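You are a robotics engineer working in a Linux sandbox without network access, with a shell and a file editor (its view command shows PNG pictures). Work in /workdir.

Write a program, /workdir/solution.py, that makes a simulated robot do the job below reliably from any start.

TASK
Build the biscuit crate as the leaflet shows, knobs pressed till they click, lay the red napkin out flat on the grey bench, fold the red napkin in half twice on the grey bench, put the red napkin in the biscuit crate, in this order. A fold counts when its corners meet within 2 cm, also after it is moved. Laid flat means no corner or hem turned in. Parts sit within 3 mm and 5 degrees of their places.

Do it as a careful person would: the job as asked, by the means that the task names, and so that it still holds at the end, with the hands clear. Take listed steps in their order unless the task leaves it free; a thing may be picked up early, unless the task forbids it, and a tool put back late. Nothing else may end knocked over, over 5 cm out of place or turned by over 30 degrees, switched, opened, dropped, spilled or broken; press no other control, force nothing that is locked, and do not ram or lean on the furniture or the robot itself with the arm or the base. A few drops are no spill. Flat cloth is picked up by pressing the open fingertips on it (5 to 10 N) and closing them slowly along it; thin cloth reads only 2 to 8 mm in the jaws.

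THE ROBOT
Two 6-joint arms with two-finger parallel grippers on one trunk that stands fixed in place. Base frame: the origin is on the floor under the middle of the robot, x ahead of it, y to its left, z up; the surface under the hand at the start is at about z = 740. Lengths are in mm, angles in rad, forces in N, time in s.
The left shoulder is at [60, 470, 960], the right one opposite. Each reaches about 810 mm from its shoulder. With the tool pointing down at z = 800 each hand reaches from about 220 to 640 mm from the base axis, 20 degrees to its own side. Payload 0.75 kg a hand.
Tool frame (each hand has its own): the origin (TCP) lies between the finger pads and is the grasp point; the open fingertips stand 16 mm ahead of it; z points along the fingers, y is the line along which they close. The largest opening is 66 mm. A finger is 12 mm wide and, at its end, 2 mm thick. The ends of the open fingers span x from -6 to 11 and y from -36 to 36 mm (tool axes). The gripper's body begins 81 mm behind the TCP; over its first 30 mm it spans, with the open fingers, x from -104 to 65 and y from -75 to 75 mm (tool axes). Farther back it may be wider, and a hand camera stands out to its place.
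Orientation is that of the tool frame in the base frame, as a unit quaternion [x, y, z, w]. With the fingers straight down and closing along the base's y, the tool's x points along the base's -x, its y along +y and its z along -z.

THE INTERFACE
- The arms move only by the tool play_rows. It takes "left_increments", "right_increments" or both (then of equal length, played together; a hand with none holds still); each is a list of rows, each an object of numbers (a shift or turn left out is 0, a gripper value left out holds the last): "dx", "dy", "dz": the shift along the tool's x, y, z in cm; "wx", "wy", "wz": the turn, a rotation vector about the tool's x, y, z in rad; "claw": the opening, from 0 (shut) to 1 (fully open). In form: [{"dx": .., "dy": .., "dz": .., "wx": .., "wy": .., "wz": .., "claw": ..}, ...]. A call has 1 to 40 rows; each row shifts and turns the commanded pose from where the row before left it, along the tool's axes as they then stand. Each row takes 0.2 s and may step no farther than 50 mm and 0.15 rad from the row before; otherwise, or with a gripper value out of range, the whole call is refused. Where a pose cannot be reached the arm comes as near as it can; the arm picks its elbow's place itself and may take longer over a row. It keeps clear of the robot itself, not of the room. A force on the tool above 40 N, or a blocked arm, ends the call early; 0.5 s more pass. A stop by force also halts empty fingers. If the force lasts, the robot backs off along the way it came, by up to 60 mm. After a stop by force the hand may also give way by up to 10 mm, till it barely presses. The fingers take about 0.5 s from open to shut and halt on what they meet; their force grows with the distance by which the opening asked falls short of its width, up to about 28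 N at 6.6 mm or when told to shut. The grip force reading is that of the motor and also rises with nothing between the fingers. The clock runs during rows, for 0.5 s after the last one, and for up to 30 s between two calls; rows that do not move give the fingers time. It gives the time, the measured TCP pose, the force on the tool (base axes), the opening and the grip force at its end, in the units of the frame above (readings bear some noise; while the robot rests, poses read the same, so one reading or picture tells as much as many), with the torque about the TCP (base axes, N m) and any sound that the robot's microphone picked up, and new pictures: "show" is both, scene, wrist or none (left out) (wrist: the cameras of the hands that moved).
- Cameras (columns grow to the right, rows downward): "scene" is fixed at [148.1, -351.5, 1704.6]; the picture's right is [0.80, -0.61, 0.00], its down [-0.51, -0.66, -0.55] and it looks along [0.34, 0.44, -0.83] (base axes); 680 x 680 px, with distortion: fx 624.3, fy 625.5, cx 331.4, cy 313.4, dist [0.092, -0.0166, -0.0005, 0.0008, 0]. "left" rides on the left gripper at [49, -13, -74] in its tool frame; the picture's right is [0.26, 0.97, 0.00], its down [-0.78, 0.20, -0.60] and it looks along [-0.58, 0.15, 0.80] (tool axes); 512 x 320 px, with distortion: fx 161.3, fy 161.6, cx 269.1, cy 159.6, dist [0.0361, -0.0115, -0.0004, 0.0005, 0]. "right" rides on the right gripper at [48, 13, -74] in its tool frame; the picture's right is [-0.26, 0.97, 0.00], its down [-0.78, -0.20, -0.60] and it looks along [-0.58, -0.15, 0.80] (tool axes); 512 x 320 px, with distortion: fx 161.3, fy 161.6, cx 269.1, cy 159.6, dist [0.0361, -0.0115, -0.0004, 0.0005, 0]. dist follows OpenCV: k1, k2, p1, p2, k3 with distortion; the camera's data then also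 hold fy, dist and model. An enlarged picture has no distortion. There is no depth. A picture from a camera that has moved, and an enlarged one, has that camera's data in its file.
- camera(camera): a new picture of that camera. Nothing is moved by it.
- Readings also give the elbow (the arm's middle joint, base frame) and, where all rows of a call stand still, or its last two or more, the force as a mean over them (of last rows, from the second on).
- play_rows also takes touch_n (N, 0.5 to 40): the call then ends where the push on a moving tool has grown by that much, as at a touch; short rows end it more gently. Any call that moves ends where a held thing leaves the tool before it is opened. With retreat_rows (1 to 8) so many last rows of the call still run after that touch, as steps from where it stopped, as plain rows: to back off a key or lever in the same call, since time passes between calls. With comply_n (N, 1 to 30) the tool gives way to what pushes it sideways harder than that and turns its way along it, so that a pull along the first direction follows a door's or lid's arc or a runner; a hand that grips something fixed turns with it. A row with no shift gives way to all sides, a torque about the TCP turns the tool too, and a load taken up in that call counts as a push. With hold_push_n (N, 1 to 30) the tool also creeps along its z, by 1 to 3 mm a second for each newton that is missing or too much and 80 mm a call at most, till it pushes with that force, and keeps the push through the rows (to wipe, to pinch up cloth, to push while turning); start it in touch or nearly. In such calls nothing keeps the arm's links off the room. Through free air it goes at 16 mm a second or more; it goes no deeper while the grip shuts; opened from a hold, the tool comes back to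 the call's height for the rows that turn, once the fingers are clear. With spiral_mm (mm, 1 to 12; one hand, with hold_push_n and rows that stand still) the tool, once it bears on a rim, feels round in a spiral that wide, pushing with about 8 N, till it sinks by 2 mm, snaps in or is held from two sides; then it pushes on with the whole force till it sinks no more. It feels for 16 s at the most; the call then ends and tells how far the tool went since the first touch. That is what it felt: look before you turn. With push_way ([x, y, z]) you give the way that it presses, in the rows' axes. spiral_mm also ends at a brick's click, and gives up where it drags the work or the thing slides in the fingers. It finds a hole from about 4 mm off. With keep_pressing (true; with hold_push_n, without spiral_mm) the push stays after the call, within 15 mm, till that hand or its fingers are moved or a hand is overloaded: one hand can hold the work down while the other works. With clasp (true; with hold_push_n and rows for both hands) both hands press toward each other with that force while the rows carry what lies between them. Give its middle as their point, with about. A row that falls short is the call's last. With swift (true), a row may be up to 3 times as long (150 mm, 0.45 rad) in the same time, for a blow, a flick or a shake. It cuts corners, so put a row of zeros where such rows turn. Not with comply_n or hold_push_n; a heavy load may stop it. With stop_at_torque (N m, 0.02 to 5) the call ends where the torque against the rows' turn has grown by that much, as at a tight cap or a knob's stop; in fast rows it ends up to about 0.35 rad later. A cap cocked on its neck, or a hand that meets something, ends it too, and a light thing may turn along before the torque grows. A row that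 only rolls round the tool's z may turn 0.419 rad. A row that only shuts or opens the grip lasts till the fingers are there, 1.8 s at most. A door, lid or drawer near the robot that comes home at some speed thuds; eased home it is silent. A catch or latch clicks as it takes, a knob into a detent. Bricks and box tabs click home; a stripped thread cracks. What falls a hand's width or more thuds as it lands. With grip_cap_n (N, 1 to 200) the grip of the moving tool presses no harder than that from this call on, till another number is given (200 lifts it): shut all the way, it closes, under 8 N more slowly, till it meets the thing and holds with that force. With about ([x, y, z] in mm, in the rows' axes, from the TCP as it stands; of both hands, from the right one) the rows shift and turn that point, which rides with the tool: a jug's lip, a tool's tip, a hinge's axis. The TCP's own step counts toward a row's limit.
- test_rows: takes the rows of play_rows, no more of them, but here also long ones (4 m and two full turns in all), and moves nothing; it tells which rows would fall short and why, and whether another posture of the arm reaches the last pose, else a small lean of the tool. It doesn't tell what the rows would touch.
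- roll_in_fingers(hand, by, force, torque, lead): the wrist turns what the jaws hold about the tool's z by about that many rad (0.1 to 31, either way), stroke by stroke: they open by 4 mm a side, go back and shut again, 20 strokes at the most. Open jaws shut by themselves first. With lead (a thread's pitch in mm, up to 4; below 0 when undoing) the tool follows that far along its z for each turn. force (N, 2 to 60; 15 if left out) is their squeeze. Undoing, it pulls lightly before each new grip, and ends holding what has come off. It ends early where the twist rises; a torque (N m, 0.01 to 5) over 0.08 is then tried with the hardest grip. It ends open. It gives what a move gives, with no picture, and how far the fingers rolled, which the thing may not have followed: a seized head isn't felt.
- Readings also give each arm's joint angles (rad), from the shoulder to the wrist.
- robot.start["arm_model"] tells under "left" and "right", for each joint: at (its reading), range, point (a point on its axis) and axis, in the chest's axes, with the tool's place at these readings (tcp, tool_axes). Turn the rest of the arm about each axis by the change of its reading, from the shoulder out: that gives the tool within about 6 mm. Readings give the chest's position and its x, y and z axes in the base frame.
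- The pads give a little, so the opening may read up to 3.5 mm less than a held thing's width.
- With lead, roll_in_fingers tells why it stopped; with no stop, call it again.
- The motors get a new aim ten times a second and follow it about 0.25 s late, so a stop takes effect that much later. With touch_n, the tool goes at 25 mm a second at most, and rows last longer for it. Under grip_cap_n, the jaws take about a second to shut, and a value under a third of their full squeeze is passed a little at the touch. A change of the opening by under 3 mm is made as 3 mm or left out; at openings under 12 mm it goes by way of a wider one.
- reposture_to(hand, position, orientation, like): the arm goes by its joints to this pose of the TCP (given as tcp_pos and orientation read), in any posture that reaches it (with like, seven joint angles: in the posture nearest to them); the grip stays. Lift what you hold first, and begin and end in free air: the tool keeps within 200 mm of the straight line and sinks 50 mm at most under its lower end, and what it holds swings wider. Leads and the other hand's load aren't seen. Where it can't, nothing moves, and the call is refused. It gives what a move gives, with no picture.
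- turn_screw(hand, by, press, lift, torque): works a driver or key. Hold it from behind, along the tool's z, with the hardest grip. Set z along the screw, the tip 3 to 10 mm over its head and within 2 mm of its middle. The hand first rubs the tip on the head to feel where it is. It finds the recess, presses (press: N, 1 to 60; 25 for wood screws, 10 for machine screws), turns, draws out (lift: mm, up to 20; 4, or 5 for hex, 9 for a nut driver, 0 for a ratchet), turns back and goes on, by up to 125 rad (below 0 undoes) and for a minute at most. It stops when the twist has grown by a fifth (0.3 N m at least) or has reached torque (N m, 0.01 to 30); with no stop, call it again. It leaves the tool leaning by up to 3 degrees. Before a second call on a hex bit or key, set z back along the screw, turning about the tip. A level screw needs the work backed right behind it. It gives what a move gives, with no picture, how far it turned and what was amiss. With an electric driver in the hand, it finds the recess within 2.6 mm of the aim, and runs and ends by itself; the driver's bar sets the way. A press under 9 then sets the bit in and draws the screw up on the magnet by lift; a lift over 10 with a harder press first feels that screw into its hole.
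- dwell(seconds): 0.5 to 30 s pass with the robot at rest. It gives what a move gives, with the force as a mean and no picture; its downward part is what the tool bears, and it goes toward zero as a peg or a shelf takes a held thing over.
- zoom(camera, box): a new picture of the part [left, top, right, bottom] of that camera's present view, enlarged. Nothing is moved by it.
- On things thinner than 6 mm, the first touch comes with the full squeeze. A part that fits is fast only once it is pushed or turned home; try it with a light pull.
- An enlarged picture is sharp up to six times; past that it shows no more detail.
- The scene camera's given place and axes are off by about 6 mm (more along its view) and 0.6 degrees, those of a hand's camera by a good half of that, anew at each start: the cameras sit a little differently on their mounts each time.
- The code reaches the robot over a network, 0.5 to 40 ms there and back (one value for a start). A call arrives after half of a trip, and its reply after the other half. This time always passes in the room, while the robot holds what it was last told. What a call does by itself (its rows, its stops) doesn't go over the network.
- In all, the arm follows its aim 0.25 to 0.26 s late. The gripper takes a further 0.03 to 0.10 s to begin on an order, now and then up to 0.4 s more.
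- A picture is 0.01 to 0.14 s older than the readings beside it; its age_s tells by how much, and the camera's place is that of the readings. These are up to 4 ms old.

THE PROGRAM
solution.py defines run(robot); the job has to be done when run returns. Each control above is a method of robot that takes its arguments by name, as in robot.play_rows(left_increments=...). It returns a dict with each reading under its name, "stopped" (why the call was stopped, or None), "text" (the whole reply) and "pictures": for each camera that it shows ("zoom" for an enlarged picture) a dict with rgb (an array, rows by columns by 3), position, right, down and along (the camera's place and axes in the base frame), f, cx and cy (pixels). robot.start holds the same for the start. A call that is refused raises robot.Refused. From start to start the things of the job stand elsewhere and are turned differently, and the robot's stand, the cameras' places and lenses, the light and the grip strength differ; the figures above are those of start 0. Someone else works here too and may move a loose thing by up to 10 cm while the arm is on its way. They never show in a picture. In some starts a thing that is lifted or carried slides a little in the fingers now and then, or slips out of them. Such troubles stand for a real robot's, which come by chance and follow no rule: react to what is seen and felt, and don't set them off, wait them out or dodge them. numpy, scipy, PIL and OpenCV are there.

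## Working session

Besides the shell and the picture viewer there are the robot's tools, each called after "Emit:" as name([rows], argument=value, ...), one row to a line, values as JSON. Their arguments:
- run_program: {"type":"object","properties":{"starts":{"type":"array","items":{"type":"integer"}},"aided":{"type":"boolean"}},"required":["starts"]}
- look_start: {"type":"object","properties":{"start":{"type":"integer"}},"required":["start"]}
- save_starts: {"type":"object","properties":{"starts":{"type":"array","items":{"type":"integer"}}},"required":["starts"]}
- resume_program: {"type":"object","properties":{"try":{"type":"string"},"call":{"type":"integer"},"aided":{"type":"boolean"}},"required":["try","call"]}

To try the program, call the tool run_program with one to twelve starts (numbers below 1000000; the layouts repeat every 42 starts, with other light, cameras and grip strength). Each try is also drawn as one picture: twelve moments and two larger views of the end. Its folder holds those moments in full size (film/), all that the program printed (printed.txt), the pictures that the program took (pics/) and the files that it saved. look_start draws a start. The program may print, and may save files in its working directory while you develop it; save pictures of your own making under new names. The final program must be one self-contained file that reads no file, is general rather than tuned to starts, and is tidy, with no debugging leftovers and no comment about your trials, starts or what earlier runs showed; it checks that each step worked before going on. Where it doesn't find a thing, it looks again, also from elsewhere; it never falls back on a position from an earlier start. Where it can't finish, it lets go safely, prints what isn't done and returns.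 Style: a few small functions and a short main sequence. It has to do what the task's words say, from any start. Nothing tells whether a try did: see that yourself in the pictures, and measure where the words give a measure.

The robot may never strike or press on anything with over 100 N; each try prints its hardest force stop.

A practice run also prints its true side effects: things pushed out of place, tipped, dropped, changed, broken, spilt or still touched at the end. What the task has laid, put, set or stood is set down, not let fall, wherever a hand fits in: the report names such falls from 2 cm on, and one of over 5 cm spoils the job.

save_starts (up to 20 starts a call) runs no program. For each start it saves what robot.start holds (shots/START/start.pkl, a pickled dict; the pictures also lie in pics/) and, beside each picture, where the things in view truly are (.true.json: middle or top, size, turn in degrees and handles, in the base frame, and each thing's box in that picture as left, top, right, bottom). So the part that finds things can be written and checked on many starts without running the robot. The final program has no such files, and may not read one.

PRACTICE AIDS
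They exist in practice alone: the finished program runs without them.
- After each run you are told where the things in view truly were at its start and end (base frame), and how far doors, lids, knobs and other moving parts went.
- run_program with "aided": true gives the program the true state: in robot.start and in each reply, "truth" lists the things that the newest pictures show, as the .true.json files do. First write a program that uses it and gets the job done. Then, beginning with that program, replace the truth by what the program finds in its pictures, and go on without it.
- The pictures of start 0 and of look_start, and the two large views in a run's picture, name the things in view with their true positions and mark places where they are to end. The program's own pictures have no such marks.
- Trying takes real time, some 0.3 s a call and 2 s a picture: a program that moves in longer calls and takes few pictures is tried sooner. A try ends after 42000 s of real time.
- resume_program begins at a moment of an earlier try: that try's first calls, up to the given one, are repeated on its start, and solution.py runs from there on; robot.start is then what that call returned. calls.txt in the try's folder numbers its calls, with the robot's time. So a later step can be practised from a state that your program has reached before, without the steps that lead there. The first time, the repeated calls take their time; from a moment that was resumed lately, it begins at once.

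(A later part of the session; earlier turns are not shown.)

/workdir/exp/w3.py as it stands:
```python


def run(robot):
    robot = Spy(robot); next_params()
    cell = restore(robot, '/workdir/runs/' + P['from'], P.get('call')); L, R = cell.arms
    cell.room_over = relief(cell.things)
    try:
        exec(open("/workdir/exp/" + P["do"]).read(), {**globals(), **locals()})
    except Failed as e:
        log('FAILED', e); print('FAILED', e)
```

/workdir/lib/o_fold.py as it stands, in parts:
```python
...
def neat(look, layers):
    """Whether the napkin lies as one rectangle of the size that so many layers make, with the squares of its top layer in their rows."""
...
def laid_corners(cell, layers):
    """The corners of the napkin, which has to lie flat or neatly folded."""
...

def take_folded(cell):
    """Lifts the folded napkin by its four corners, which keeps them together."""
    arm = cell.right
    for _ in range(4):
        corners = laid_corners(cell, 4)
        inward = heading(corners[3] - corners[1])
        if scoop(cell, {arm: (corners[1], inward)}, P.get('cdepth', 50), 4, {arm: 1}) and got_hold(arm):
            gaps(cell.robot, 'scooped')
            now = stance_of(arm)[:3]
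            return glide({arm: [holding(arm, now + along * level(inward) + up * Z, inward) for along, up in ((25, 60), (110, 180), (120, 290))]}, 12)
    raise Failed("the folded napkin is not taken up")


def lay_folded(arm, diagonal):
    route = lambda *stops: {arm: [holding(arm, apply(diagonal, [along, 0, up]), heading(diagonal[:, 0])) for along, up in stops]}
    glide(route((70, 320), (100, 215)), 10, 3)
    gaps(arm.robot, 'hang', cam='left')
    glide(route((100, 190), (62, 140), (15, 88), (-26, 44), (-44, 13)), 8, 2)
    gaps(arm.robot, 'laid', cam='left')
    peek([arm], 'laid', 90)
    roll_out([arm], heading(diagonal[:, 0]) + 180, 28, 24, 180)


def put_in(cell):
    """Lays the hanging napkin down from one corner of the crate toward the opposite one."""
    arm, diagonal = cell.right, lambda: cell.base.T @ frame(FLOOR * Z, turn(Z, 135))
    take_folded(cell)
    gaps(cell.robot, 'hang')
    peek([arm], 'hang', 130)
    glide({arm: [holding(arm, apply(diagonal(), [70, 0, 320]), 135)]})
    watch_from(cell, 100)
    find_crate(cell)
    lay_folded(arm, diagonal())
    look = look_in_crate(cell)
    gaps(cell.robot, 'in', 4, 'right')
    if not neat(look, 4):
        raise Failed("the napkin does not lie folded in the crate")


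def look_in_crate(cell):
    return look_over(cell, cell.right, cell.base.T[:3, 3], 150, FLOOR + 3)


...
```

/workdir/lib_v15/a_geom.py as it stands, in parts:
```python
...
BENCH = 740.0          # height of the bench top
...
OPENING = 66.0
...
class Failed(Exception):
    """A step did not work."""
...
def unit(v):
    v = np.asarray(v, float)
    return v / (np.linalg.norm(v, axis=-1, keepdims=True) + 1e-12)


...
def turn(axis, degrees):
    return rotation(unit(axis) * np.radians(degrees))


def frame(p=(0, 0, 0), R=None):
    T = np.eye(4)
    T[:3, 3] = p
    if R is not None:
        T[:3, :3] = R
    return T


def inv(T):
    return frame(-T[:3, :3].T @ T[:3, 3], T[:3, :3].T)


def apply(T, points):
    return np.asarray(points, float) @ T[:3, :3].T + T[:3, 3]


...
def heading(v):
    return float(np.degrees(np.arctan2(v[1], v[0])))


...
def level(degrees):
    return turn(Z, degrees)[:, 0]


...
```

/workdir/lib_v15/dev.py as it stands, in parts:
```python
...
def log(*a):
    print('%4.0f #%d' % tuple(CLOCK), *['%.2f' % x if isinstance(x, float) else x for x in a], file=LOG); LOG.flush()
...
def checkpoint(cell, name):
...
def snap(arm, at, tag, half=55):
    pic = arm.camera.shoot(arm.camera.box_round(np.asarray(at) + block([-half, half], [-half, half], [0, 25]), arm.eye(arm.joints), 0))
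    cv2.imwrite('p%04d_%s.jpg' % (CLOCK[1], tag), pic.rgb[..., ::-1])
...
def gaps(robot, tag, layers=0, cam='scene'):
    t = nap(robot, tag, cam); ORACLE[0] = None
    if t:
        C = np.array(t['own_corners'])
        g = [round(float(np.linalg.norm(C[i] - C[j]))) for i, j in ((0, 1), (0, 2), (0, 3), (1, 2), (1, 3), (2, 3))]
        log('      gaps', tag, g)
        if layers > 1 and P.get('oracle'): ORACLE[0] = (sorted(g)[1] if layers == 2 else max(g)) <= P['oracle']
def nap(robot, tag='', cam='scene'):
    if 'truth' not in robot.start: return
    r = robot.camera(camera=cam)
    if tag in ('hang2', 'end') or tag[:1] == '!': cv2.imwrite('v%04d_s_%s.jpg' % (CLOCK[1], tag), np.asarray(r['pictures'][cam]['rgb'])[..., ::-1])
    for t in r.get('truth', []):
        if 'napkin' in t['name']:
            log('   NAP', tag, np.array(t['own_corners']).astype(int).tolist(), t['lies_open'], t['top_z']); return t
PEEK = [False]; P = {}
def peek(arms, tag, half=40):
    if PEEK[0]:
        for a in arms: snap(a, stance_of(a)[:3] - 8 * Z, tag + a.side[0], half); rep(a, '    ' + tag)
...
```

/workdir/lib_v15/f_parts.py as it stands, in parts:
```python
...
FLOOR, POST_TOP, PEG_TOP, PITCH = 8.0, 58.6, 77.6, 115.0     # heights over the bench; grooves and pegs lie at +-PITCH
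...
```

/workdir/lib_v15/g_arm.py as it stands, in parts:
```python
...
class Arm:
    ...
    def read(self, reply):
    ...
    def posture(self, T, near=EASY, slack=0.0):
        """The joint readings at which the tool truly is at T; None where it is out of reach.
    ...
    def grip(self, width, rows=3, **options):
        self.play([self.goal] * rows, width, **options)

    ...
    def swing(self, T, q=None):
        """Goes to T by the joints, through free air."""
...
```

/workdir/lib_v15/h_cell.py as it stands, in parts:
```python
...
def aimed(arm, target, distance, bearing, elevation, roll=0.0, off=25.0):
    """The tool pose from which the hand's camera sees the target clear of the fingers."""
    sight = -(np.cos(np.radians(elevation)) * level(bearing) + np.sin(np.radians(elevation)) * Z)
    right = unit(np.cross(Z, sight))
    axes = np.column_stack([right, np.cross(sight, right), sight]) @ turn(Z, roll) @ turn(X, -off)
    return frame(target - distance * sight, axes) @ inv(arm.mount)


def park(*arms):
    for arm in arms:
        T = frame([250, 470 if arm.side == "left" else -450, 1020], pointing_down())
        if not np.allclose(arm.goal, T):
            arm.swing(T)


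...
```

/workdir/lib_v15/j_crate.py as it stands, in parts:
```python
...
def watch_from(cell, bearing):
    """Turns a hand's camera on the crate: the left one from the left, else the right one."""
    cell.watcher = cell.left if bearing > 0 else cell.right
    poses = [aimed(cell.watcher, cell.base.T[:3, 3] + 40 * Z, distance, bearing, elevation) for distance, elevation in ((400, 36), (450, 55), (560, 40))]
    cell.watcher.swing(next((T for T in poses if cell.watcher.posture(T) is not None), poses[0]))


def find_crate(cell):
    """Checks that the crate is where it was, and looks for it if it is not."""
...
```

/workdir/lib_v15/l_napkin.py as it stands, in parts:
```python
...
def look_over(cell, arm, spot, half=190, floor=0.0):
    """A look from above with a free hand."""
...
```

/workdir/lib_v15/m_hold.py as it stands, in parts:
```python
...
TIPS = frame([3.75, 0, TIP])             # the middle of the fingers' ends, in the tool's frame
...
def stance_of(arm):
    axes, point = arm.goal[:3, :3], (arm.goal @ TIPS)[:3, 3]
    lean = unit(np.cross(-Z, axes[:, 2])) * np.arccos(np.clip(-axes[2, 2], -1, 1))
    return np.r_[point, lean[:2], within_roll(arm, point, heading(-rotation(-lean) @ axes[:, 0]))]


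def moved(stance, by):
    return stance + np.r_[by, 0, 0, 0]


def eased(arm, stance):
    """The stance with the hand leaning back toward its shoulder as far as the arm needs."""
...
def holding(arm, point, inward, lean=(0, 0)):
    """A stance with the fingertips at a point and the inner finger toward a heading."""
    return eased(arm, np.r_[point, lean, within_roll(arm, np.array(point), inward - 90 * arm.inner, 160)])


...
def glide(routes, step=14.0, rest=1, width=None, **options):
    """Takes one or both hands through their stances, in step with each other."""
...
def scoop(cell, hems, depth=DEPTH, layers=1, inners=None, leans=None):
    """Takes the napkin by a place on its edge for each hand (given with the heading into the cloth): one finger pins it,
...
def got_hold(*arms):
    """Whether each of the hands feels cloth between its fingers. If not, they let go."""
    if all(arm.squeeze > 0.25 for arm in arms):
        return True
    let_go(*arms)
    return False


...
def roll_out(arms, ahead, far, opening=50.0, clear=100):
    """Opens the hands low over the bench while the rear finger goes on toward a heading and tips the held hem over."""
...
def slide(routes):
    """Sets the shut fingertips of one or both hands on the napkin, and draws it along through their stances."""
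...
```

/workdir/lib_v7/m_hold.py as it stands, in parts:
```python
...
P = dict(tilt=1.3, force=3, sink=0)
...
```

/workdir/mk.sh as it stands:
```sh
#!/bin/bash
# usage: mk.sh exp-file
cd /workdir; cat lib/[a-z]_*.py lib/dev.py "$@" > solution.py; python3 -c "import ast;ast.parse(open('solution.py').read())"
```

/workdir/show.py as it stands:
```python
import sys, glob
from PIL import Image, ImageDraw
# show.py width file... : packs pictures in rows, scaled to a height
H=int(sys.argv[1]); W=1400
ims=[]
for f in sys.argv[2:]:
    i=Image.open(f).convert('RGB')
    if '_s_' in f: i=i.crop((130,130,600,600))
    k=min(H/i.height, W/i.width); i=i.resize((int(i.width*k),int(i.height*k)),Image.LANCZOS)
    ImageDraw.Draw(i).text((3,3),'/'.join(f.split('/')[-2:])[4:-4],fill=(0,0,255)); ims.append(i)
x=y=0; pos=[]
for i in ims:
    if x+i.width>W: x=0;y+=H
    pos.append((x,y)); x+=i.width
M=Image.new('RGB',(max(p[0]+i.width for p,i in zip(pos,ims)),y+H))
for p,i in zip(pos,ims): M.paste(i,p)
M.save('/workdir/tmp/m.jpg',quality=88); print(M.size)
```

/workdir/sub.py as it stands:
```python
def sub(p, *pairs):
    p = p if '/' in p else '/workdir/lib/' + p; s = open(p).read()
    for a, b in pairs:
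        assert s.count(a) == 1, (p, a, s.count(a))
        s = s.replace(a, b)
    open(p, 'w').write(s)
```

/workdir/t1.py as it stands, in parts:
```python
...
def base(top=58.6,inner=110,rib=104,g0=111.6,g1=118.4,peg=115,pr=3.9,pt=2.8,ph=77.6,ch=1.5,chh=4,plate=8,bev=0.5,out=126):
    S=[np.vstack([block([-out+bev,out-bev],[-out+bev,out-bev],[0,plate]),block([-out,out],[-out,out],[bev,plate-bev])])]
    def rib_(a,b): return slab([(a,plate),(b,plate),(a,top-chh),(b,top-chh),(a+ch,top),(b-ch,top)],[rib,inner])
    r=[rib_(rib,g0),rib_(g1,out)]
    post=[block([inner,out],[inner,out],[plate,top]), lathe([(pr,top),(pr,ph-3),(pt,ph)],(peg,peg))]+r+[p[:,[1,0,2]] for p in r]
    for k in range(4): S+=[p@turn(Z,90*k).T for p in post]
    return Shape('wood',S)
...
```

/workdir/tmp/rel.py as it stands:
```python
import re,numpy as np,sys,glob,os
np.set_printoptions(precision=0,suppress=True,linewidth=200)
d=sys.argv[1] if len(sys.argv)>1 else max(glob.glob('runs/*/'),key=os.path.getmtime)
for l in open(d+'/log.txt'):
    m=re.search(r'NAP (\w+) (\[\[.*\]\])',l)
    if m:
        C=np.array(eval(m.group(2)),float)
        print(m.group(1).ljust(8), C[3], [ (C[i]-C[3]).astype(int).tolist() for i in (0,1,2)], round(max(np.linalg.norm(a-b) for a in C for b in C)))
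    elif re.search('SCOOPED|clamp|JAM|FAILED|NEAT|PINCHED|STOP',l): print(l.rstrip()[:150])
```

Emit:
resume_program(try="117_start13", call=811, aided=true)

```text
start 13: the program ran to its end; ended at 1152 s after 50 calls; force stops 0; side effects: none; picture: runs/120_start13/film.png
truly, at the start (base frame, mm): crate base middle [464.0, 87.0, 779.0], turned -101.0 degrees; green fir side middle [499.0, 437.0, 773.0], turned 0.0 degrees; red star side middle [499.0, 402.0, 773.0], turned 0.0 degrees; cream arched side middle [499.0, 367.0, 784.0], turned 0.0 degrees; green fir side middle [500.0, 332.0, 773.0], turned 0.0 degrees; handle rail middle [499.0, 518.0, 781.0], turned 0.0 degrees; handle rail middle [499.0, 475.0, 781.0], turned 0.0 degrees; red corner knob middle [296.0, 506.0, 751.0], turned -63.0 degrees; red corner knob middle [282.0, 429.0, 751.0], turned -5.0 degrees; red corner knob middle [377.0, 285.0, 751.0], turned -68.0 degrees; red corner knob middle [286.0, 331.0, 751.0], turned 159.0 degrees; red napkin middle [483.0, -229.0, 757.0], its own corners [[441.0, -255.0, 740.0], [388.0, -229.0, 757.0], [434.0, -199.0, 771.0], [572.0, -304.0, 741.0]], 25% lying open; grey bench top [645.0, 30.0, 740.0], turned 90.0 degrees; biscuit crate top [464.0, 87.0, 749.0], turned -101.0 degrees; crate parts board middle [474.0, 422.0, 750.0], turned -90.0 degrees
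truly, at the end (base frame, mm): crate base middle [370.0, -406.0, 779.0], turned -93.0 degrees; green fir side middle [364.0, -521.0, 775.0], turned 177.0 degrees; red star side middle [255.0, -401.0, 775.0], turned -93.0 degrees; cream arched side middle [485.0, -410.0, 786.0], turned 87.0 degrees; green fir side middle [375.0, -291.0, 775.0], turned -3.0 degrees; handle rail middle [364.0, -521.0, 821.0], turned 177.0 degrees; handle rail middle [375.0, -291.0, 822.0], turned -3.0 degrees; red corner knob middle [249.0, -515.0, 823.0], turned 47.0 degrees; red corner knob middle [490.0, -296.0, 823.0], turned 63.0 degrees; red corner knob middle [479.0, -526.0, 823.0], turned -50.0 degrees; red corner knob middle [260.0, -286.0, 823.0], turned 121.0 degrees; red napkin middle [382.0, -35.0, 751.0], its own corners [[456.0, -111.0, 741.0], [465.0, -124.0, 742.0], [460.0, -126.0, 755.0], [408.0, -103.0, 741.0]], 24% lying open; grey bench top [645.0, 30.0, 740.0], turned 90.0 degrees; biscuit crate top [370.0, -406.0, 749.0], turned -93.0 degrees; crate parts board middle [474.0, 422.0, 750.0], turned -90.0 degrees
FAILED the napkin is not neatly folded
```

```bash
cd /workdir; python3 tmp/rel.py; d=$(ls -dt runs/*/ | head -1); python3 show.py 215 $(ls $d/[pv]0*.jpg | sort -t/ -k4.2)
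```

```text
laid4    [608. -66. 741.] [[-1, -3, 1], [6, 0, 0], [1, 7, 7]] 12
1080 #816 NEAT 4 [-1.2  0.9  7.7  9.8] squares 16 regular 16 [3.6 3.7 3.7 5.2 5.5 8.5]
laid4    [ 477. -142.  741.] [[-1, -3, 1], [5, -2, 0], [2, 6, 6]] 11
1099 #827 NEAT 4 [-0.9  4.1  7.3  9.3] squares 16 regular 16 [3.3 3.4 3.5 3.6 4.5 6.6]
1120 #839   clamp [(8.2, 16.8)]
1120 #839   JAM right 8.20
1124 #842    STOP play_rows stopped in row 5 (right hand): the held thing left the tool; the commanded pose is now the measured one
1125 #843   SCOOPED 32 [8.6] [3.3] [0.8]
scooped  [ 481. -131.  741.] [[-6, 11, 22], [3, -1, 30], [1, 11, 38]] 40
hang     [ 448. -106.  758.] [[-31, 71, 251], [-26, 61, 264], [-27, 76, 272]] 284
laid     [ 408. -103.  741.] [[41, -8, 0], [64, -9, 20], [63, 0, 27]] 69
out      [ 408. -103.  741.] [[48, -8, 0], [57, -21, 1], [52, -23, 14]] 61
laid4    [ 408. -103.  741.] [[48, -8, 0], [57, -21, 1], [52, -23, 14]] 61
1152 #861 NEAT 4 [-4.8 -4.3 22.  24.5] squares 13 regular 12 [ 4.2  5.   5.6  7.   8.4 15.4]
1152 #861 FAILED the napkin is not neatly folded
(1333, 430)
```

View /workdir/tmp/m.jpg

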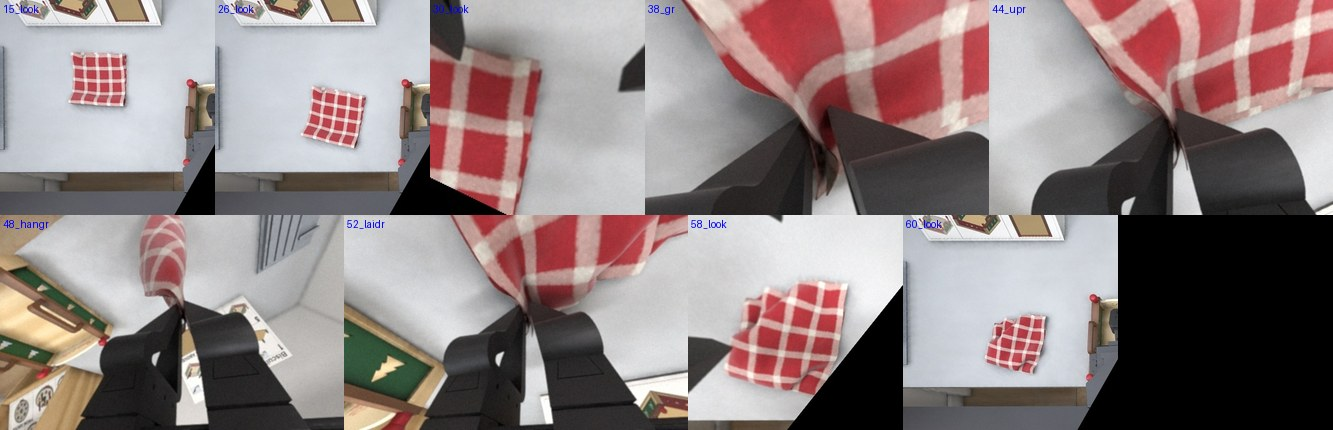

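```bash
cd /workdir; cat > exp/d_m.py <<'E'
PEEK[0] = True
arm = R
centre = np.array([455, -110, BENCH + 1])
corners = laid_corners(cell, 4)
by = centre - corners.mean(0)
first = holding(arm, corners.mean(0) + 40 * unit(by) + 3 * Z, heading(corners.mean(0) - arm.shoulder) + 90 * arm.inner)
slide({arm: [first, eased(arm, moved(first, by))]})
for test in P['tests']:
    P.update(test)
    corners = laid_corners(cell, 4)
    C, M = corners[1], corners[3]
    u = unit(C - M); inward = heading(u)
    if not scoop(cell, {arm: (M, inward)}, P['depth'], 4): raise Failed('no scoop')
    gaps(cell.robot, 'scooped')
    pin = M + P['depth'] * u; Lh = (C - pin) @ u
    now = stance_of(arm)[:3]
    glide({arm: [holding(arm, now + a * u + up * Z, inward) for a, up in ((25, 60), (100, 170), (110, 240))]}, 12, 3)
    gaps(cell.robot, 'hang')
    L.swing(aimed(L, stance_of(arm)[:3] - 100 * Z, 380, 50, 20)); L.grip(OPENING, 1); snap(L, stance_of(arm)[:3] - 110 * Z, 'side', 110); park(L)
    end = pin + centre - corners.mean(0) - Z; d = P['drag'] / Lh
    route = lambda *stops: {arm: [holding(arm, end + a * Lh * u + (13 + up * (Lh - 5)) * Z, inward) for a, up in stops]}
    glide(route((1 + d, 1.3), (1 + d, 1.15)), 10, 3)
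    gaps(cell.robot, 'hang')
    glide(route((0.97 + d, 1.0), (0.55 + d, 0.8), (0.2 + d, 0.5), (0.05 + d / 2, 0.2), (0, 0)), 8, 2)
    gaps(cell.robot, 'laid'); peek([arm], 'laid', 90)
    roll_out([arm], inward + 180, 15, 28, 120)
    gaps(cell.robot, 'out')
    look_over(cell, R, centre, 150, 3)
E
echo '[{"from":"117_start13/twice811.pkl","call":811,"do":"d_m.py","oracle":60,"tests":[{"depth":44,"drag":20,"pin":10},{"depth":44,"drag":20},{"depth":44,"drag":0}]}]' > tmp/params.json; ./mk.sh exp/w3.py
```

```text
(no output)
```

Emit:
resume_program(try="117_start13", call=811, aided=true)

```text
start 13: the program ran to its end; ended at 1090 s after 10 calls; force stops 0; side effects: napkin is still touched; picture: runs/121_start13/film.png
truly, at the start (base frame, mm): crate base middle [464.0, 87.0, 779.0], turned -101.0 degrees; green fir side middle [499.0, 437.0, 773.0], turned 0.0 degrees; red star side middle [499.0, 402.0, 773.0], turned 0.0 degrees; cream arched side middle [499.0, 367.0, 784.0], turned 0.0 degrees; green fir side middle [500.0, 332.0, 773.0], turned 0.0 degrees; handle rail middle [499.0, 518.0, 781.0], turned 0.0 degrees; handle rail middle [499.0, 475.0, 781.0], turned 0.0 degrees; red corner knob middle [296.0, 506.0, 751.0], turned -63.0 degrees; red corner knob middle [282.0, 429.0, 751.0], turned -5.0 degrees; red corner knob middle [377.0, 285.0, 751.0], turned -68.0 degrees; red corner knob middle [286.0, 331.0, 751.0], turned 159.0 degrees; red napkin middle [483.0, -229.0, 757.0], its own corners [[441.0, -255.0, 740.0], [388.0, -229.0, 757.0], [434.0, -199.0, 771.0], [572.0, -304.0, 741.0]], 25% lying open; grey bench top [645.0, 30.0, 740.0], turned 90.0 degrees; biscuit crate top [464.0, 87.0, 749.0], turned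 -101.0 degrees; crate parts board middle [474.0, 422.0, 750.0], turned -90.0 degrees
truly, at the end (base frame, mm): crate base middle [370.0, -406.0, 779.0], turned -93.0 degrees; red star side middle [255.0, -401.0, 775.0], turned -93.0 degrees; cream arched side middle [485.0, -410.0, 786.0], turned 87.0 degrees; green fir side middle [375.0, -291.0, 775.0], turned -3.0 degrees; handle rail middle [375.0, -291.0, 822.0], turned -3.0 degrees; red corner knob middle [490.0, -296.0, 823.0], turned 63.0 degrees; red corner knob middle [260.0, -286.0, 823.0], turned 121.0 degrees; red napkin middle [534.0, 14.0, 744.0], its own corners [[609.0, -67.0, 742.0], [616.0, -64.0, 741.0], [611.0, -57.0, 748.0], [610.0, -64.0, 741.0]], 25% lying open; grey bench top [645.0, 30.0, 740.0], turned 90.0 degrees; biscuit crate leaflet middle [795.0, 30.0, 873.0], turned -90.0 degrees; crate parts board middle [474.0, 422.0, 750.0], turned -90.0 degrees
FAILED the right arm cannot reach [ 427. -151.  758.]
```

```bash
cd /workdir; python3 tmp/rel.py; d=$(ls -dt runs/*/ | head -1); python3 show.py 215 $(ls $d/[pv]0*.jpg | sort -t/ -k4.2)
```

```text
laid4    [608. -66. 741.] [[-1, -3, 1], [6, 0, 0], [1, 7, 7]] 12
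1080 #816 NEAT 4 [-1.2  0.9  7.7  9.8] squares 16 regular 16 [3.6 3.7 3.7 5.2 5.5 8.5]
1090 #821 FAILED the right arm cannot reach [ 427. -151.  758.]
(215, 215)
```

View /workdir/tmp/m.jpg

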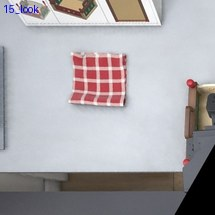

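```bash
cd /workdir; python3 - <<'E'
from sub import sub
s=open('exp/d_m.py').read()
s=s.replace("""first = holding(arm, corners.mean(0) + 40 * unit(by) + 3 * Z, heading(corners.mean(0) - arm.shoulder) + 90 * arm.inner)
slide({arm: [first, eased(arm, moved(first, by))]})""","""spot = corners.mean(0) + 45 * unit(by) + 3 * Z
slide({arm: [holding(arm, spot + k * by, 50 + 90 * arm.inner) for k in np.linspace(0, 1, 5)]})""")
open('exp/d_m.py','w').write(s)
E
echo '[{"from":"117_start13/twice811.pkl","call":811,"do":"d_m.py","oracle":60,"tests":[{"depth":44,"drag":20,"pin":10},{"depth":44,"drag":20},{"depth":44,"drag":0}]}]' > tmp/params.json; ./mk.sh exp/w3.py
```

```text
(no output)
```

Emit:
resume_program(try="117_start13", call=811, aided=true)

```text
start 13: the program ran to its end; ended at 1131 s after 34 calls; force stops 0; side effects: napkin is still touched; picture: runs/122_start13/film.png
truly, at the start (base frame, mm): crate base middle [464.0, 87.0, 779.0], turned -101.0 degrees; green fir side middle [499.0, 437.0, 773.0], turned 0.0 degrees; red star side middle [499.0, 402.0, 773.0], turned 0.0 degrees; cream arched side middle [499.0, 367.0, 784.0], turned 0.0 degrees; green fir side middle [500.0, 332.0, 773.0], turned 0.0 degrees; handle rail middle [499.0, 518.0, 781.0], turned 0.0 degrees; handle rail middle [499.0, 475.0, 781.0], turned 0.0 degrees; red corner knob middle [296.0, 506.0, 751.0], turned -63.0 degrees; red corner knob middle [282.0, 429.0, 751.0], turned -5.0 degrees; red corner knob middle [377.0, 285.0, 751.0], turned -68.0 degrees; red corner knob middle [286.0, 331.0, 751.0], turned 159.0 degrees; red napkin middle [483.0, -229.0, 757.0], its own corners [[441.0, -255.0, 740.0], [388.0, -229.0, 757.0], [434.0, -199.0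, 771.0], [572.0, -304.0, 741.0]], 25% lying open; grey bench top [645.0, 30.0, 740.0], turned 90.0 degrees; biscuit crate top [464.0, 87.0, 749.0], turned -101.0 degrees; crate parts board middle [474.0, 422.0, 750.0], turned -90.0 degrees
truly, at the end (base frame, mm): crate base middle [370.0, -406.0, 779.0], turned -93.0 degrees; red star side middle [255.0, -401.0, 775.0], turned -93.0 degrees; cream arched side middle [485.0, -410.0, 786.0], turned 87.0 degrees; green fir side middle [375.0, -291.0, 775.0], turned -3.0 degrees; handle rail middle [375.0, -291.0, 822.0], turned -3.0 degrees; red corner knob middle [490.0, -296.0, 823.0], turned 63.0 degrees; red corner knob middle [260.0, -286.0, 823.0], turned 121.0 degrees; red napkin middle [491.0, -137.0, 911.0], its own corners [[519.0, -123.0, 803.0], [519.0, -123.0, 806.0], [518.0, -145.0, 810.0], [509.0, -115.0, 804.0]], 8% lying open; grey bench top [645.0, 30.0, 740.0], turned 90.0 degrees; crate parts board middle [474.0, 422.0, 750.0], turned -90.0 degrees; biscuit crate leaflet middle [795.0, 30.0, 873.0], turned -90.0 degrees
FAILED the left arm cannot reach [ 664.   80. 1040.]
```

```bash
cd /workdir; python3 tmp/rel.py; d=$(ls -dt runs/*/ | head -1); python3 show.py 215 $(ls $d/[pv]0*.jpg | sort -t/ -k4.2)
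```

```text
laid4    [608. -66. 741.] [[-1, -3, 1], [6, 0, 0], [1, 7, 7]] 12
1080 #816 NEAT 4 [-1.2  0.9  7.7  9.8] squares 16 regular 16 [3.6 3.7 3.7 5.2 5.5 8.5]
laid4    [ 539. -176.  741.] [[0, -2, 1], [6, 1, 0], [-7, -7, 6]] 16
1100 #827 NEAT 4 [-0.8  6.2  6.2  7.2] squares 16 regular 16 [3.5 4.6 4.9 5.2 5.4 7.2]
1121 #837    STOP play_rows stopped in row 13 (right hand): the held thing left the tool; the commanded pose is now the measured one
1123 #840   clamp [(2.6, 30.0)]
1125 #841   SCOOPED 44 [2.6] [3.3] [1.3]
scooped  [ 541. -166.  741.] [[1, -3, 1], [7, 1, 0], [-5, -8, 6]] 16
hang     [ 509. -116.  804.] [[10, -7, -1], [10, -8, 2], [9, -30, 6]] 32
1131 #845 FAILED the left arm cannot reach [ 664.   80. 1040.]
(1333, 215)
```

View /workdir/tmp/m.jpg

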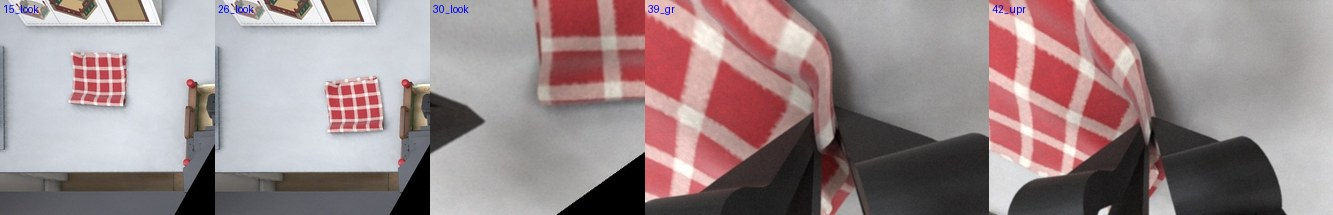

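```bash
cd /workdir; python3 - <<'E'
s=open('exp/d_m.py').read()
s=s.replace("L.swing(aimed(L, stance_of(arm)[:3] - 100 * Z, 380, 50, 20));","L.swing(next(T for T in [aimed(L, stance_of(arm)[:3] - 100 * Z, d, b, e) for d, b, e in ((380, 90, 20), (420, 100, 25), (420, 115, 30), (400, 125, 40))] if L.posture(T) is not None));")
s=s.replace("spot = corners.mean(0) + 45 * unit(by) + 3 * Z","spot = corners[0] + 42 * unit(corners.mean(0) - corners[0]) + 3 * Z")
open('exp/d_m.py','w').write(s)
E
echo '[{"from":"117_start13/twice811.pkl","call":811,"do":"d_m.py","oracle":60,"tests":[{"depth":44,"drag":20,"pin":10},{"depth":44,"drag":20},{"depth":44,"drag":0}]}]' > tmp/params.json; ./mk.sh exp/w3.py
```

```text
(no output)
```

Emit:
resume_program(try="117_start13", call=811, aided=true)

```text
start 13: the program ran to its end; ended at 1272 s after 124 calls; force stops 0; side effects: none; picture: runs/123_start13/film.png
truly, at the start (base frame, mm): crate base middle [464.0, 87.0, 779.0], turned -101.0 degrees; green fir side middle [499.0, 437.0, 773.0], turned 0.0 degrees; red star side middle [499.0, 402.0, 773.0], turned 0.0 degrees; cream arched side middle [499.0, 367.0, 784.0], turned 0.0 degrees; green fir side middle [500.0, 332.0, 773.0], turned 0.0 degrees; handle rail middle [499.0, 518.0, 781.0], turned 0.0 degrees; handle rail middle [499.0, 475.0, 781.0], turned 0.0 degrees; red corner knob middle [296.0, 506.0, 751.0], turned -63.0 degrees; red corner knob middle [282.0, 429.0, 751.0], turned -5.0 degrees; red corner knob middle [377.0, 285.0, 751.0], turned -68.0 degrees; red corner knob middle [286.0, 331.0, 751.0], turned 159.0 degrees; red napkin middle [483.0, -229.0, 757.0], its own corners [[441.0, -255.0, 740.0], [388.0, -229.0, 757.0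], [434.0, -199.0, 771.0], [572.0, -304.0, 741.0]], 25% lying open; grey bench top [645.0, 30.0, 740.0], turned 90.0 degrees; biscuit crate top [464.0, 87.0, 749.0], turned -101.0 degrees; crate parts board middle [474.0, 422.0, 750.0], turned -90.0 degrees
truly, at the end (base frame, mm): crate base middle [370.0, -406.0, 779.0], turned -93.0 degrees; red star side middle [255.0, -401.0, 775.0], turned -93.0 degrees; cream arched side middle [485.0, -410.0, 786.0], turned 87.0 degrees; green fir side middle [375.0, -291.0, 775.0], turned -3.0 degrees; handle rail middle [375.0, -291.0, 822.0], turned -3.0 degrees; red corner knob middle [490.0, -296.0, 823.0], turned 63.0 degrees; red corner knob middle [260.0, -286.0, 823.0], turned 121.0 degrees; red napkin middle [437.0, -111.0, 746.0], its own corners [[544.0, -154.0, 743.0], [543.0, -139.0, 741.0], [540.0, -152.0, 747.0], [486.0, -129.0, 741.0]], 24% lying open; grey bench top [645.0, 30.0, 740.0], turned 90.0 degrees; crate parts board middle [474.0, 422.0, 750.0], turned -90.0 degrees; biscuit crate leaflet middle [795.0, 30.0, 873.0], turned -90.0 degrees
```

```bash
cd /workdir; python3 tmp/rel.py; d=$(ls -dt runs/*/ | head -1); python3 show.py 215 $(ls $d/[pv]0*.jpg | sort -t/ -k4.2)
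```

```text
laid4    [608. -66. 741.] [[-1, -3, 1], [6, 0, 0], [1, 7, 7]] 12
1080 #816 NEAT 4 [-1.2  0.9  7.7  9.8] squares 16 regular 16 [3.6 3.7 3.7 5.2 5.5 8.5]
laid4    [ 527. -169.  741.] [[1, -3, 1], [6, 1, 0], [0, 7, 6]] 11
1100 #827 NEAT 4 [-0.6  1.4  6.1  7.1] squares 16 regular 16 [3.1 3.3 3.3 4.3 4.5 7.6]
1123 #839    STOP play_rows stopped in row 1 (right hand): the held thing left the tool; the commanded pose is now the measured one
1125 #840   clamp [(3.0, 9.8)]
1127 #841   SCOOPED 44 [3.0] [3.0] [9.5]
scooped  [ 530. -153.  741.] [[1, -3, 1], [6, 2, 0], [1, 6, 6]] 10
hang     [ 453. -107.  807.] [[16, -14, 6], [18, -9, 5], [34, -19, 16]] 42
hang     [ 547. -166.  769.] [[20, -19, 5], [20, -13, 5], [38, -24, 16]] 48
laid     [ 483. -147.  741.] [[50, -28, 0], [49, -29, 0], [41, -32, 15]] 57
out      [ 484. -147.  741.] [[50, -28, 0], [49, -30, 0], [42, -33, 16]] 57
laid4    [ 484. -147.  741.] [[50, -28, 0], [49, -30, 0], [42, -33, 16]] 57
1160 #864 NEAT 4 [-4.3  0.   2.7  9.7] squares 15 regular 14 [4.1 4.5 5.6 6.  8.8 9.8]
1180 #874    STOP play_rows stopped in row 13 (right hand): the held thing left the tool; the commanded pose is now the measured one
1182 #877   clamp [(4.3, 8.9)]
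1184 #878    STOP play_rows stopped in row 5 (right hand): the held thing left the tool; the commanded pose is now the measured one
1186 #879   SCOOPED 44 [4.3] [2.3] [30.2]
scooped  [ 483. -141.  741.] [[51, -29, 0], [50, -30, 0], [42, -31, 15]] 59
hang     [ 474. -110.  838.] [[44, -16, -12], [41, -8, -1], [56, -27, 9]] 63
hang     [ 547. -159.  791.] [[46, -17, -12], [44, -7, 0], [60, -26, 10]] 66
laid     [ 487. -137.  741.] [[48, -32, 1], [50, -16, 0], [38, -23, 7]] 58
out      [ 488. -138.  741.] [[49, -31, 1], [51, -15, 0], [40, -23, 7]] 58
laid4    [ 488. -138.  741.] [[49, -31, 1], [51, -15, 0], [40, -23, 7]] 58
1218 #902 NEAT 4 [2.7 4.9 5.7 9.9] squares 16 regular 16 [3.2 3.3 3.6 3.9 4.2 4.5]
1240 #914   clamp [(3.6, 1.2)]
1242 #915   SCOOPED 44 [3.6] [2.3] [29.8]
scooped  [ 487. -136.  741.] [[48, -31, 1], [51, -15, 0], [41, -24, 7]] 57
hang     [ 473. -112.  833.] [[45, -2, -16], [37, 7, -9], [53, -2, -3]] 53
hang     [ 553. -159.  800.] [[45, -1, -17], [36, 7, -9], [53, -2, -3]] 53
laid     [ 486. -129.  741.] [[58, -25, 2], [57, -10, 0], [54, -23, 6]] 63
out      [ 486. -129.  741.] [[58, -25, 2], [57, -10, 0], [54, -23, 6]] 63
(1376, 1075)
```

View /workdir/tmp/m.jpg

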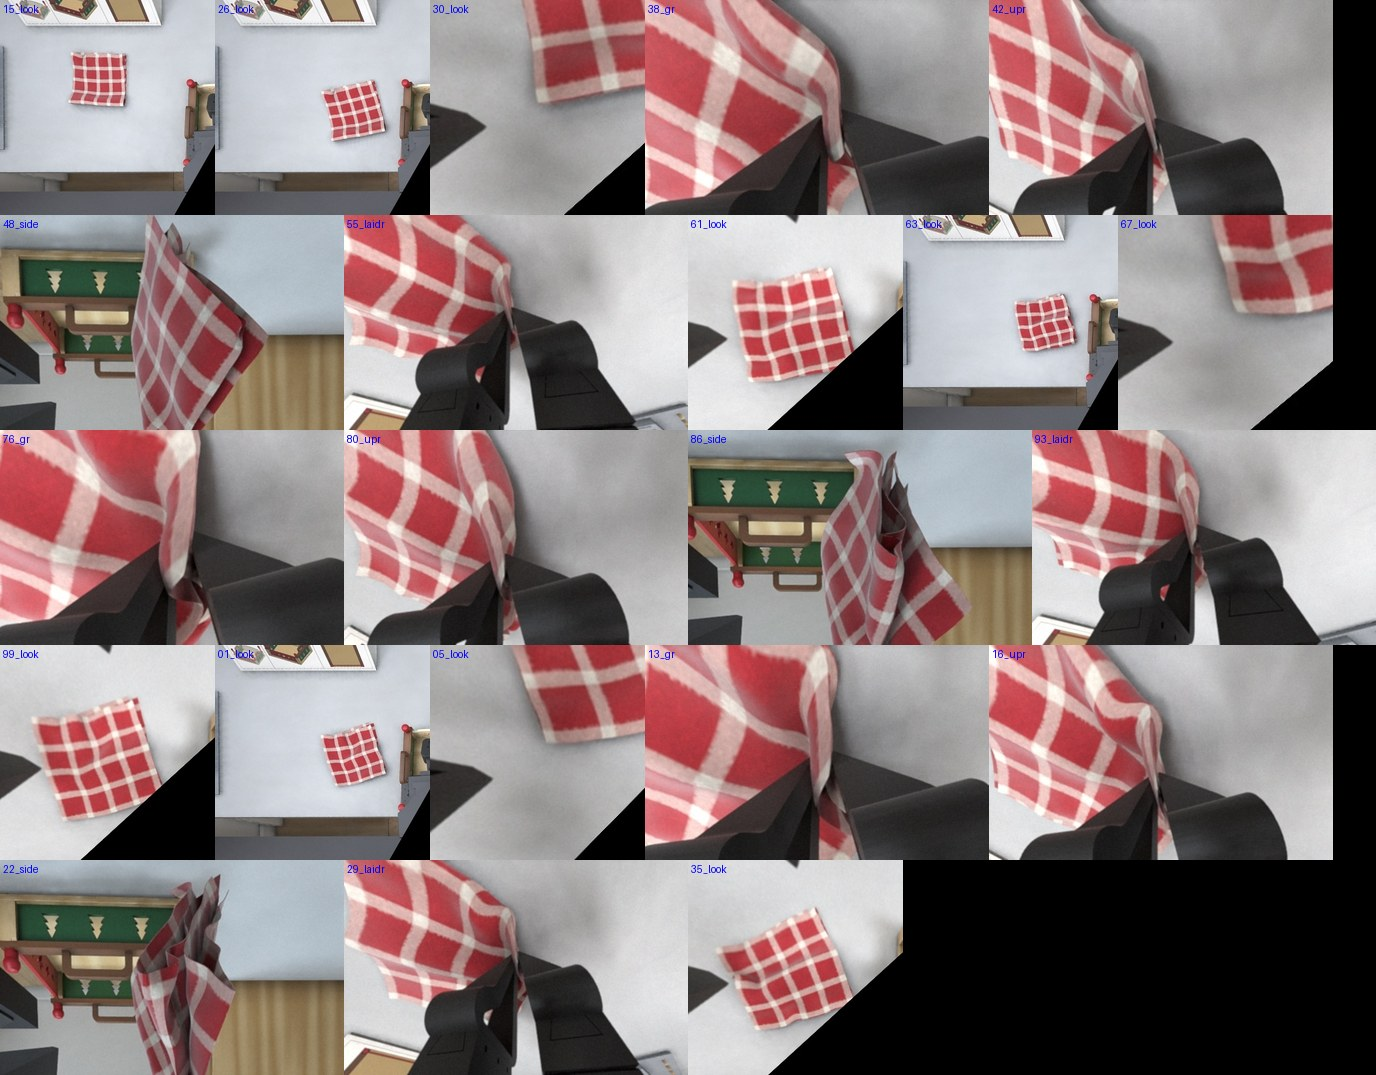

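```bash
cd /workdir; cat > exp/d_m.py <<'E'
PEEK[0] = False
arm = R
centre = np.array([455, -110, BENCH + 1])
corners = laid_corners(cell, 4)
by = centre - corners.mean(0)
spot = corners[0] + 42 * unit(corners.mean(0) - corners[0]) + 3 * Z
slide({arm: [holding(arm, spot + k * by, 50 + 90 * arm.inner) for k in np.linspace(0, 1, 5)]})
checkpoint(cell, 'slid')
for test in P['tests']:
    P.update(test)
    corners = laid_corners(cell, 4)
    C, M = corners[1], corners[3]
    u = unit(C - M); inward = heading(u)
    if not scoop(cell, {arm: (M, inward)}, P['depth'], 4): raise Failed('no scoop')
    gaps(cell.robot, 'scooped')
    now = stance_of(arm)[:3]
    glide({arm: [holding(arm, now + a * u + up * Z, inward) for a, up in ((25, 60), (100, 170), (110, 240))]}, 12, 3)
    F = frame(centre - Z, turn(Z, -45))
    route = lambda *stops: {arm: [holding(arm, apply(F, [a, 0, up]), -45) for a, up in stops]}
    def tell(tag):
        t = nap(cell.robot, tag)
        log('TRACE', apply(inv(F), (arm.pose @ TIPS)[:3, 3]).round(), apply(inv(F), np.array(t['own_corners']))[[3, 0, 1, 2]].round().astype(int).tolist())
    glide(route((115, 250), (115, 215)), 10, 3); tell('hang')
    for stop in P['route']:
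        glide(route(stop), 8, 1); tell('way')
    roll_out([arm], 135, 4, 24, 120)
    gaps(cell.robot, 'out')
E
sed -i "s/SCOOPED|clamp/TRACE|SCOOPED|clamp/; s/    if m:/    if m and m.group(1) not in ('way',):/" tmp/rel.py
echo '[{"from":"117_start13/twice811.pkl","call":811,"do":"d_m.py","oracle":70,"tests":[{"depth":44,"pin":10,"route":[[115,204],[85,191],[55,178],[10,140],[-40,85],[-80,30],[-96,13]]},{}]}]' > tmp/params.json; ./mk.sh exp/w3.py
```

```text
(no output)
```

Emit:
resume_program(try="117_start13", call=811, aided=true)

```text
start 13: the program ran to its end; ended at 1207 s after 85 calls; force stops 0; side effects: none; picture: runs/124_start13/film.png
truly, at the start (base frame, mm): crate base middle [464.0, 87.0, 779.0], turned -101.0 degrees; green fir side middle [499.0, 437.0, 773.0], turned 0.0 degrees; red star side middle [499.0, 402.0, 773.0], turned 0.0 degrees; cream arched side middle [499.0, 367.0, 784.0], turned 0.0 degrees; green fir side middle [500.0, 332.0, 773.0], turned 0.0 degrees; handle rail middle [499.0, 518.0, 781.0], turned 0.0 degrees; handle rail middle [499.0, 475.0, 781.0], turned 0.0 degrees; red corner knob middle [296.0, 506.0, 751.0], turned -63.0 degrees; red corner knob middle [282.0, 429.0, 751.0], turned -5.0 degrees; red corner knob middle [377.0, 285.0, 751.0], turned -68.0 degrees; red corner knob middle [286.0, 331.0, 751.0], turned 159.0 degrees; red napkin middle [483.0, -229.0, 757.0], its own corners [[441.0, -255.0, 740.0], [388.0, -229.0, 757.0], [434.0, -199.0, 771.0], [572.0, -304.0, 741.0]], 25% lying open; grey bench top [645.0, 30.0, 740.0], turned 90.0 degrees; biscuit crate top [464.0, 87.0, 749.0], turned -101.0 degrees; crate parts board middle [474.0, 422.0, 750.0], turned -90.0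 degrees
truly, at the end (base frame, mm): crate base middle [370.0, -406.0, 779.0], turned -93.0 degrees; red star side middle [255.0, -401.0, 775.0], turned -93.0 degrees; cream arched side middle [485.0, -410.0, 786.0], turned 87.0 degrees; green fir side middle [375.0, -291.0, 775.0], turned -3.0 degrees; handle rail middle [375.0, -291.0, 822.0], turned -3.0 degrees; red corner knob middle [490.0, -296.0, 823.0], turned 63.0 degrees; red corner knob middle [260.0, -286.0, 823.0], turned 121.0 degrees; red napkin middle [391.0, -71.0, 751.0], its own corners [[479.0, -86.0, 741.0], [473.0, -92.0, 741.0], [496.0, -117.0, 743.0], [422.0, -80.0, 741.0]], 23% lying open; grey bench top [645.0, 30.0, 740.0], turned 90.0 degrees; crate parts board middle [474.0, 422.0, 750.0], turned -90.0 degrees; biscuit crate leaflet middle [795.0, 30.0, 873.0], turned -90.0 degrees
```

```bash
cd /workdir; python3 tmp/rel.py
```

```text
laid4    [608. -66. 741.] [[-1, -3, 1], [6, 0, 0], [1, 7, 7]] 12
1080 #816 NEAT 4 [-1.2  0.9  7.7  9.8] squares 16 regular 16 [3.6 3.7 3.7 5.2 5.5 8.5]
laid4    [ 528. -170.  741.] [[1, -2, 1], [6, 1, 0], [0, 7, 6]] 10
1100 #827 NEAT 4 [-0.1  2.9  6.   7.1] squares 16 regular 16 [3.1 3.6 3.7 4.1 4.8 7.7]
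1122 #838   clamp [(4.3, 2.6)]
1125 #839   SCOOPED 44 [4.3] [3.0] [4.2]
scooped  [ 528. -154.  741.] [[1, -3, 1], [6, 1, 0], [2, 5, 6]] 9
hang     [ 523. -173.  760.] [[10, 0, 2], [15, -1, 0], [10, -19, 5]] 22
1135 #843 TRACE [116.  -2. 213.] [[93, 4, 20], [100, 11, 22], [104, 13, 20], [113, -3, 25]]
1136 #845 TRACE [116.  -2. 203.] [[93, -3, 10], [100, 4, 11], [105, 6, 8], [117, -8, 15]]
1138 #847 TRACE [ 85.   0. 192.] [[57, -1, 1], [66, 7, 1], [80, 6, 1], [94, -4, 5]]
1139 #849 TRACE [ 55.  -1. 178.] [[28, -12, 1], [65, 8, 1], [64, -3, 1], [86, -8, 1]]
1142 #851 TRACE [  9.  -2. 139.] [[14, -20, 1], [62, 11, 1], [61, 1, 1], [83, -8, 5]]
1144 #853 TRACE [-41.  -2.  86.] [[14, -17, 1], [64, 11, 1], [61, 1, 1], [82, -8, 5]]
1148 #855 TRACE [-80.  -4.  27.] [[13, -16, 1], [64, 11, 1], [61, 1, 1], [83, -10, 3]]
1149 #857 TRACE [-95.   2.  16.] [[8, -11, 1], [59, 16, 1], [56, 6, 1], [78, -6, 3]]
out      [ 453. -121.  741.] [[55, -17, 0], [45, -22, 0], [53, -46, 2]] 70
laid4    [ 453. -121.  741.] [[55, -17, 0], [45, -22, 0], [53, -46, 2]] 70
1155 #863 NEAT 4 [-7.4  3.8  5.3 11.6] squares 16 regular 16 [4.1 4.3 4.9 5.6 5.7 6.6]
1177 #874   clamp [(3.3, 2.0)]
1179 #875   SCOOPED 44 [3.3] [3.3] [0.6]
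scooped  [ 453. -117.  741.] [[56, -12, 0], [47, -18, 0], [53, -42, 4]] 68
hang     [ 530. -144.  829.] [[38, -10, -23], [30, -10, -25], [36, -31, -36]] 60
1189 #879 TRACE [116.   1. 215.] [[77, 29, 89], [111, 49, 66], [105, 43, 64], [124, 33, 53]]
1190 #881 TRACE [115.  -1. 203.] [[78, 21, 76], [107, 41, 51], [103, 35, 50], [121, 26, 40]]
1192 #883 TRACE [ 85.   0. 190.] [[53, 23, 61], [84, 42, 38], [78, 36, 37], [93, 28, 27]]
1193 #885 TRACE [ 55.   1. 178.] [[20, 17, 47], [47, 37, 24], [43, 30, 22], [58, 23, 12]]
1196 #887 TRACE [ 10.  -2. 137.] [[-35, 10, 2], [7, 34, 1], [8, 23, 1], [38, 20, 1]]
1199 #889 TRACE [-40.  -1.  84.] [[-40, -1, 1], [7, 31, 1], [7, 23, 1], [38, 20, 3]]
1201 #891 TRACE [-81.  -2.  29.] [[-40, -1, 1], [8, 32, 1], [7, 23, 1], [39, 21, 4]]
1203 #893 TRACE [-97.   2.  15.] [[-45, -2, 1], [0, 34, 1], [0, 25, 1], [33, 23, 3]]
out      [422. -80. 741.] [[57, -6, 0], [51, -12, 0], [74, -37, 2]] 83
```

```bash
cd /workdir; ls runs/124_start13/*.pkl | grep slid; python3 - <<'E'
s=open('lib/o_fold.py').read()
a=s.index('def take_folded'); b=s.index('def look_in_crate')
s=s[:a]+'''def take_folded(cell):
    """Lifts the folded napkin by the corner where its creases meet."""
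    arm = cell.right
    for _ in range(4):
        corners = laid_corners(cell, 4)
        closed = corners[P.get('m', 0)]
        inward = heading(corners.mean(0) - closed)
        if scoop(cell, {arm: (closed, inward)}, P.get('mdepth', 44), 4) and got_hold(arm):
            gaps(cell.robot, 'scooped')
            now = stance_of(arm)[:3]
            return glide({arm: [holding(arm, now + along * level(inward) + up * Z, inward) for along, up in ((25, 60), (100, 170), (110, 270))]}, 12)
    raise Failed("the folded napkin is not taken up")


def put_in(cell):
    """Draws the hanging napkin in over a corner of the crate, so that its loose corners trail as they land."""
    arm = cell.right

    def route(*stops):
        diagonal = cell.base.T @ frame(FLOOR * Z, turn(Z, 45))
        return {arm: [holding(arm, apply(diagonal, [along, 0, up]), heading(diagonal[:, 0])) for along, up in stops]}

    take_folded(cell)
    gaps(cell.robot, 'hang')
    glide(route((215, 290)))
    watch_from(cell, 100)
    find_crate(cell)
    glide(route((215, 255)), 10, 3)
    trace(cell, 'hang')
    for stop in P['route']: #D
        glide(route(stop), 8, 1); trace(cell, 'way') #D
    roll_out([arm], heading(cell.base.T[:, 0]) - 135, 4, 22, 180)
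    look = look_in_crate(cell)
    gaps(cell.robot, 'in', 4, 'right')
    if not neat(look, 4):
        raise Failed("the napkin does not lie folded in the crate")


'''+s[b:]
open('lib/o_fold.py','w').write(s)
open('lib/dev.py','a').write('''def trace(cell, tag):
    F = cell.base.T @ frame(FLOOR * Z, turn(Z, 45)); arm = cell.right
    t = nap(cell.robot, tag, 'left')
    if t: log('TRACE', apply(inv(F), (arm.pose @ TIPS)[:3, 3]).round(), apply(inv(F), np.array(t['own_corners']))[[3, 0, 1, 2]].round().astype(int).tolist())
    if PEEK[0]: snap(cell.left, apply(F, [60, 0, 60]), tag, 130)
''')
E
cat > exp/d_in.py <<'E'
PEEK[0] = True
put_in(cell); log('STOWED')
E
echo '[{"from":"124_start13/slid823.pkl","call":823,"do":"d_in.py","oracle":70,"m":3,"pin":10,"route":[[130,240],[50,195],[10,160],[-20,130],[-48,100],[-80,35],[-96,13]]}]' > tmp/params.json; ./mk.sh exp/w3.py
```

```text
runs/124_start13/slid824.pkl
```

```bash
cd /workdir; tail -5 runs/124_start13/calls.txt | cut -c1-100; grep -n CHECKPOINT runs/124_start13/log.txt; sed -n '820,828p' runs/124_start13/calls.txt | cut -c1-100; sed -i 's/slid823.pkl","call":823/slid824.pkl","call":824/' tmp/params.json
```

```text
892 1203.0 s play_rows
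893 1203.1 s camera
894 1204.8 s play_rows
895 1206.6 s play_rows
896 1206.6 s camera
10:1098 #824 CHECKPOINT slid
820 1088.1 s play_rows
821 1089.7 s play_rows
822 1095.2 s play_rows
823 1096.9 s play_rows
824 1098.1 s play_rows
825 1100.0 s reposture_to
826 1100.0 s zoom
827 1100.1 s camera
828 1102.3 s reposture_to
```

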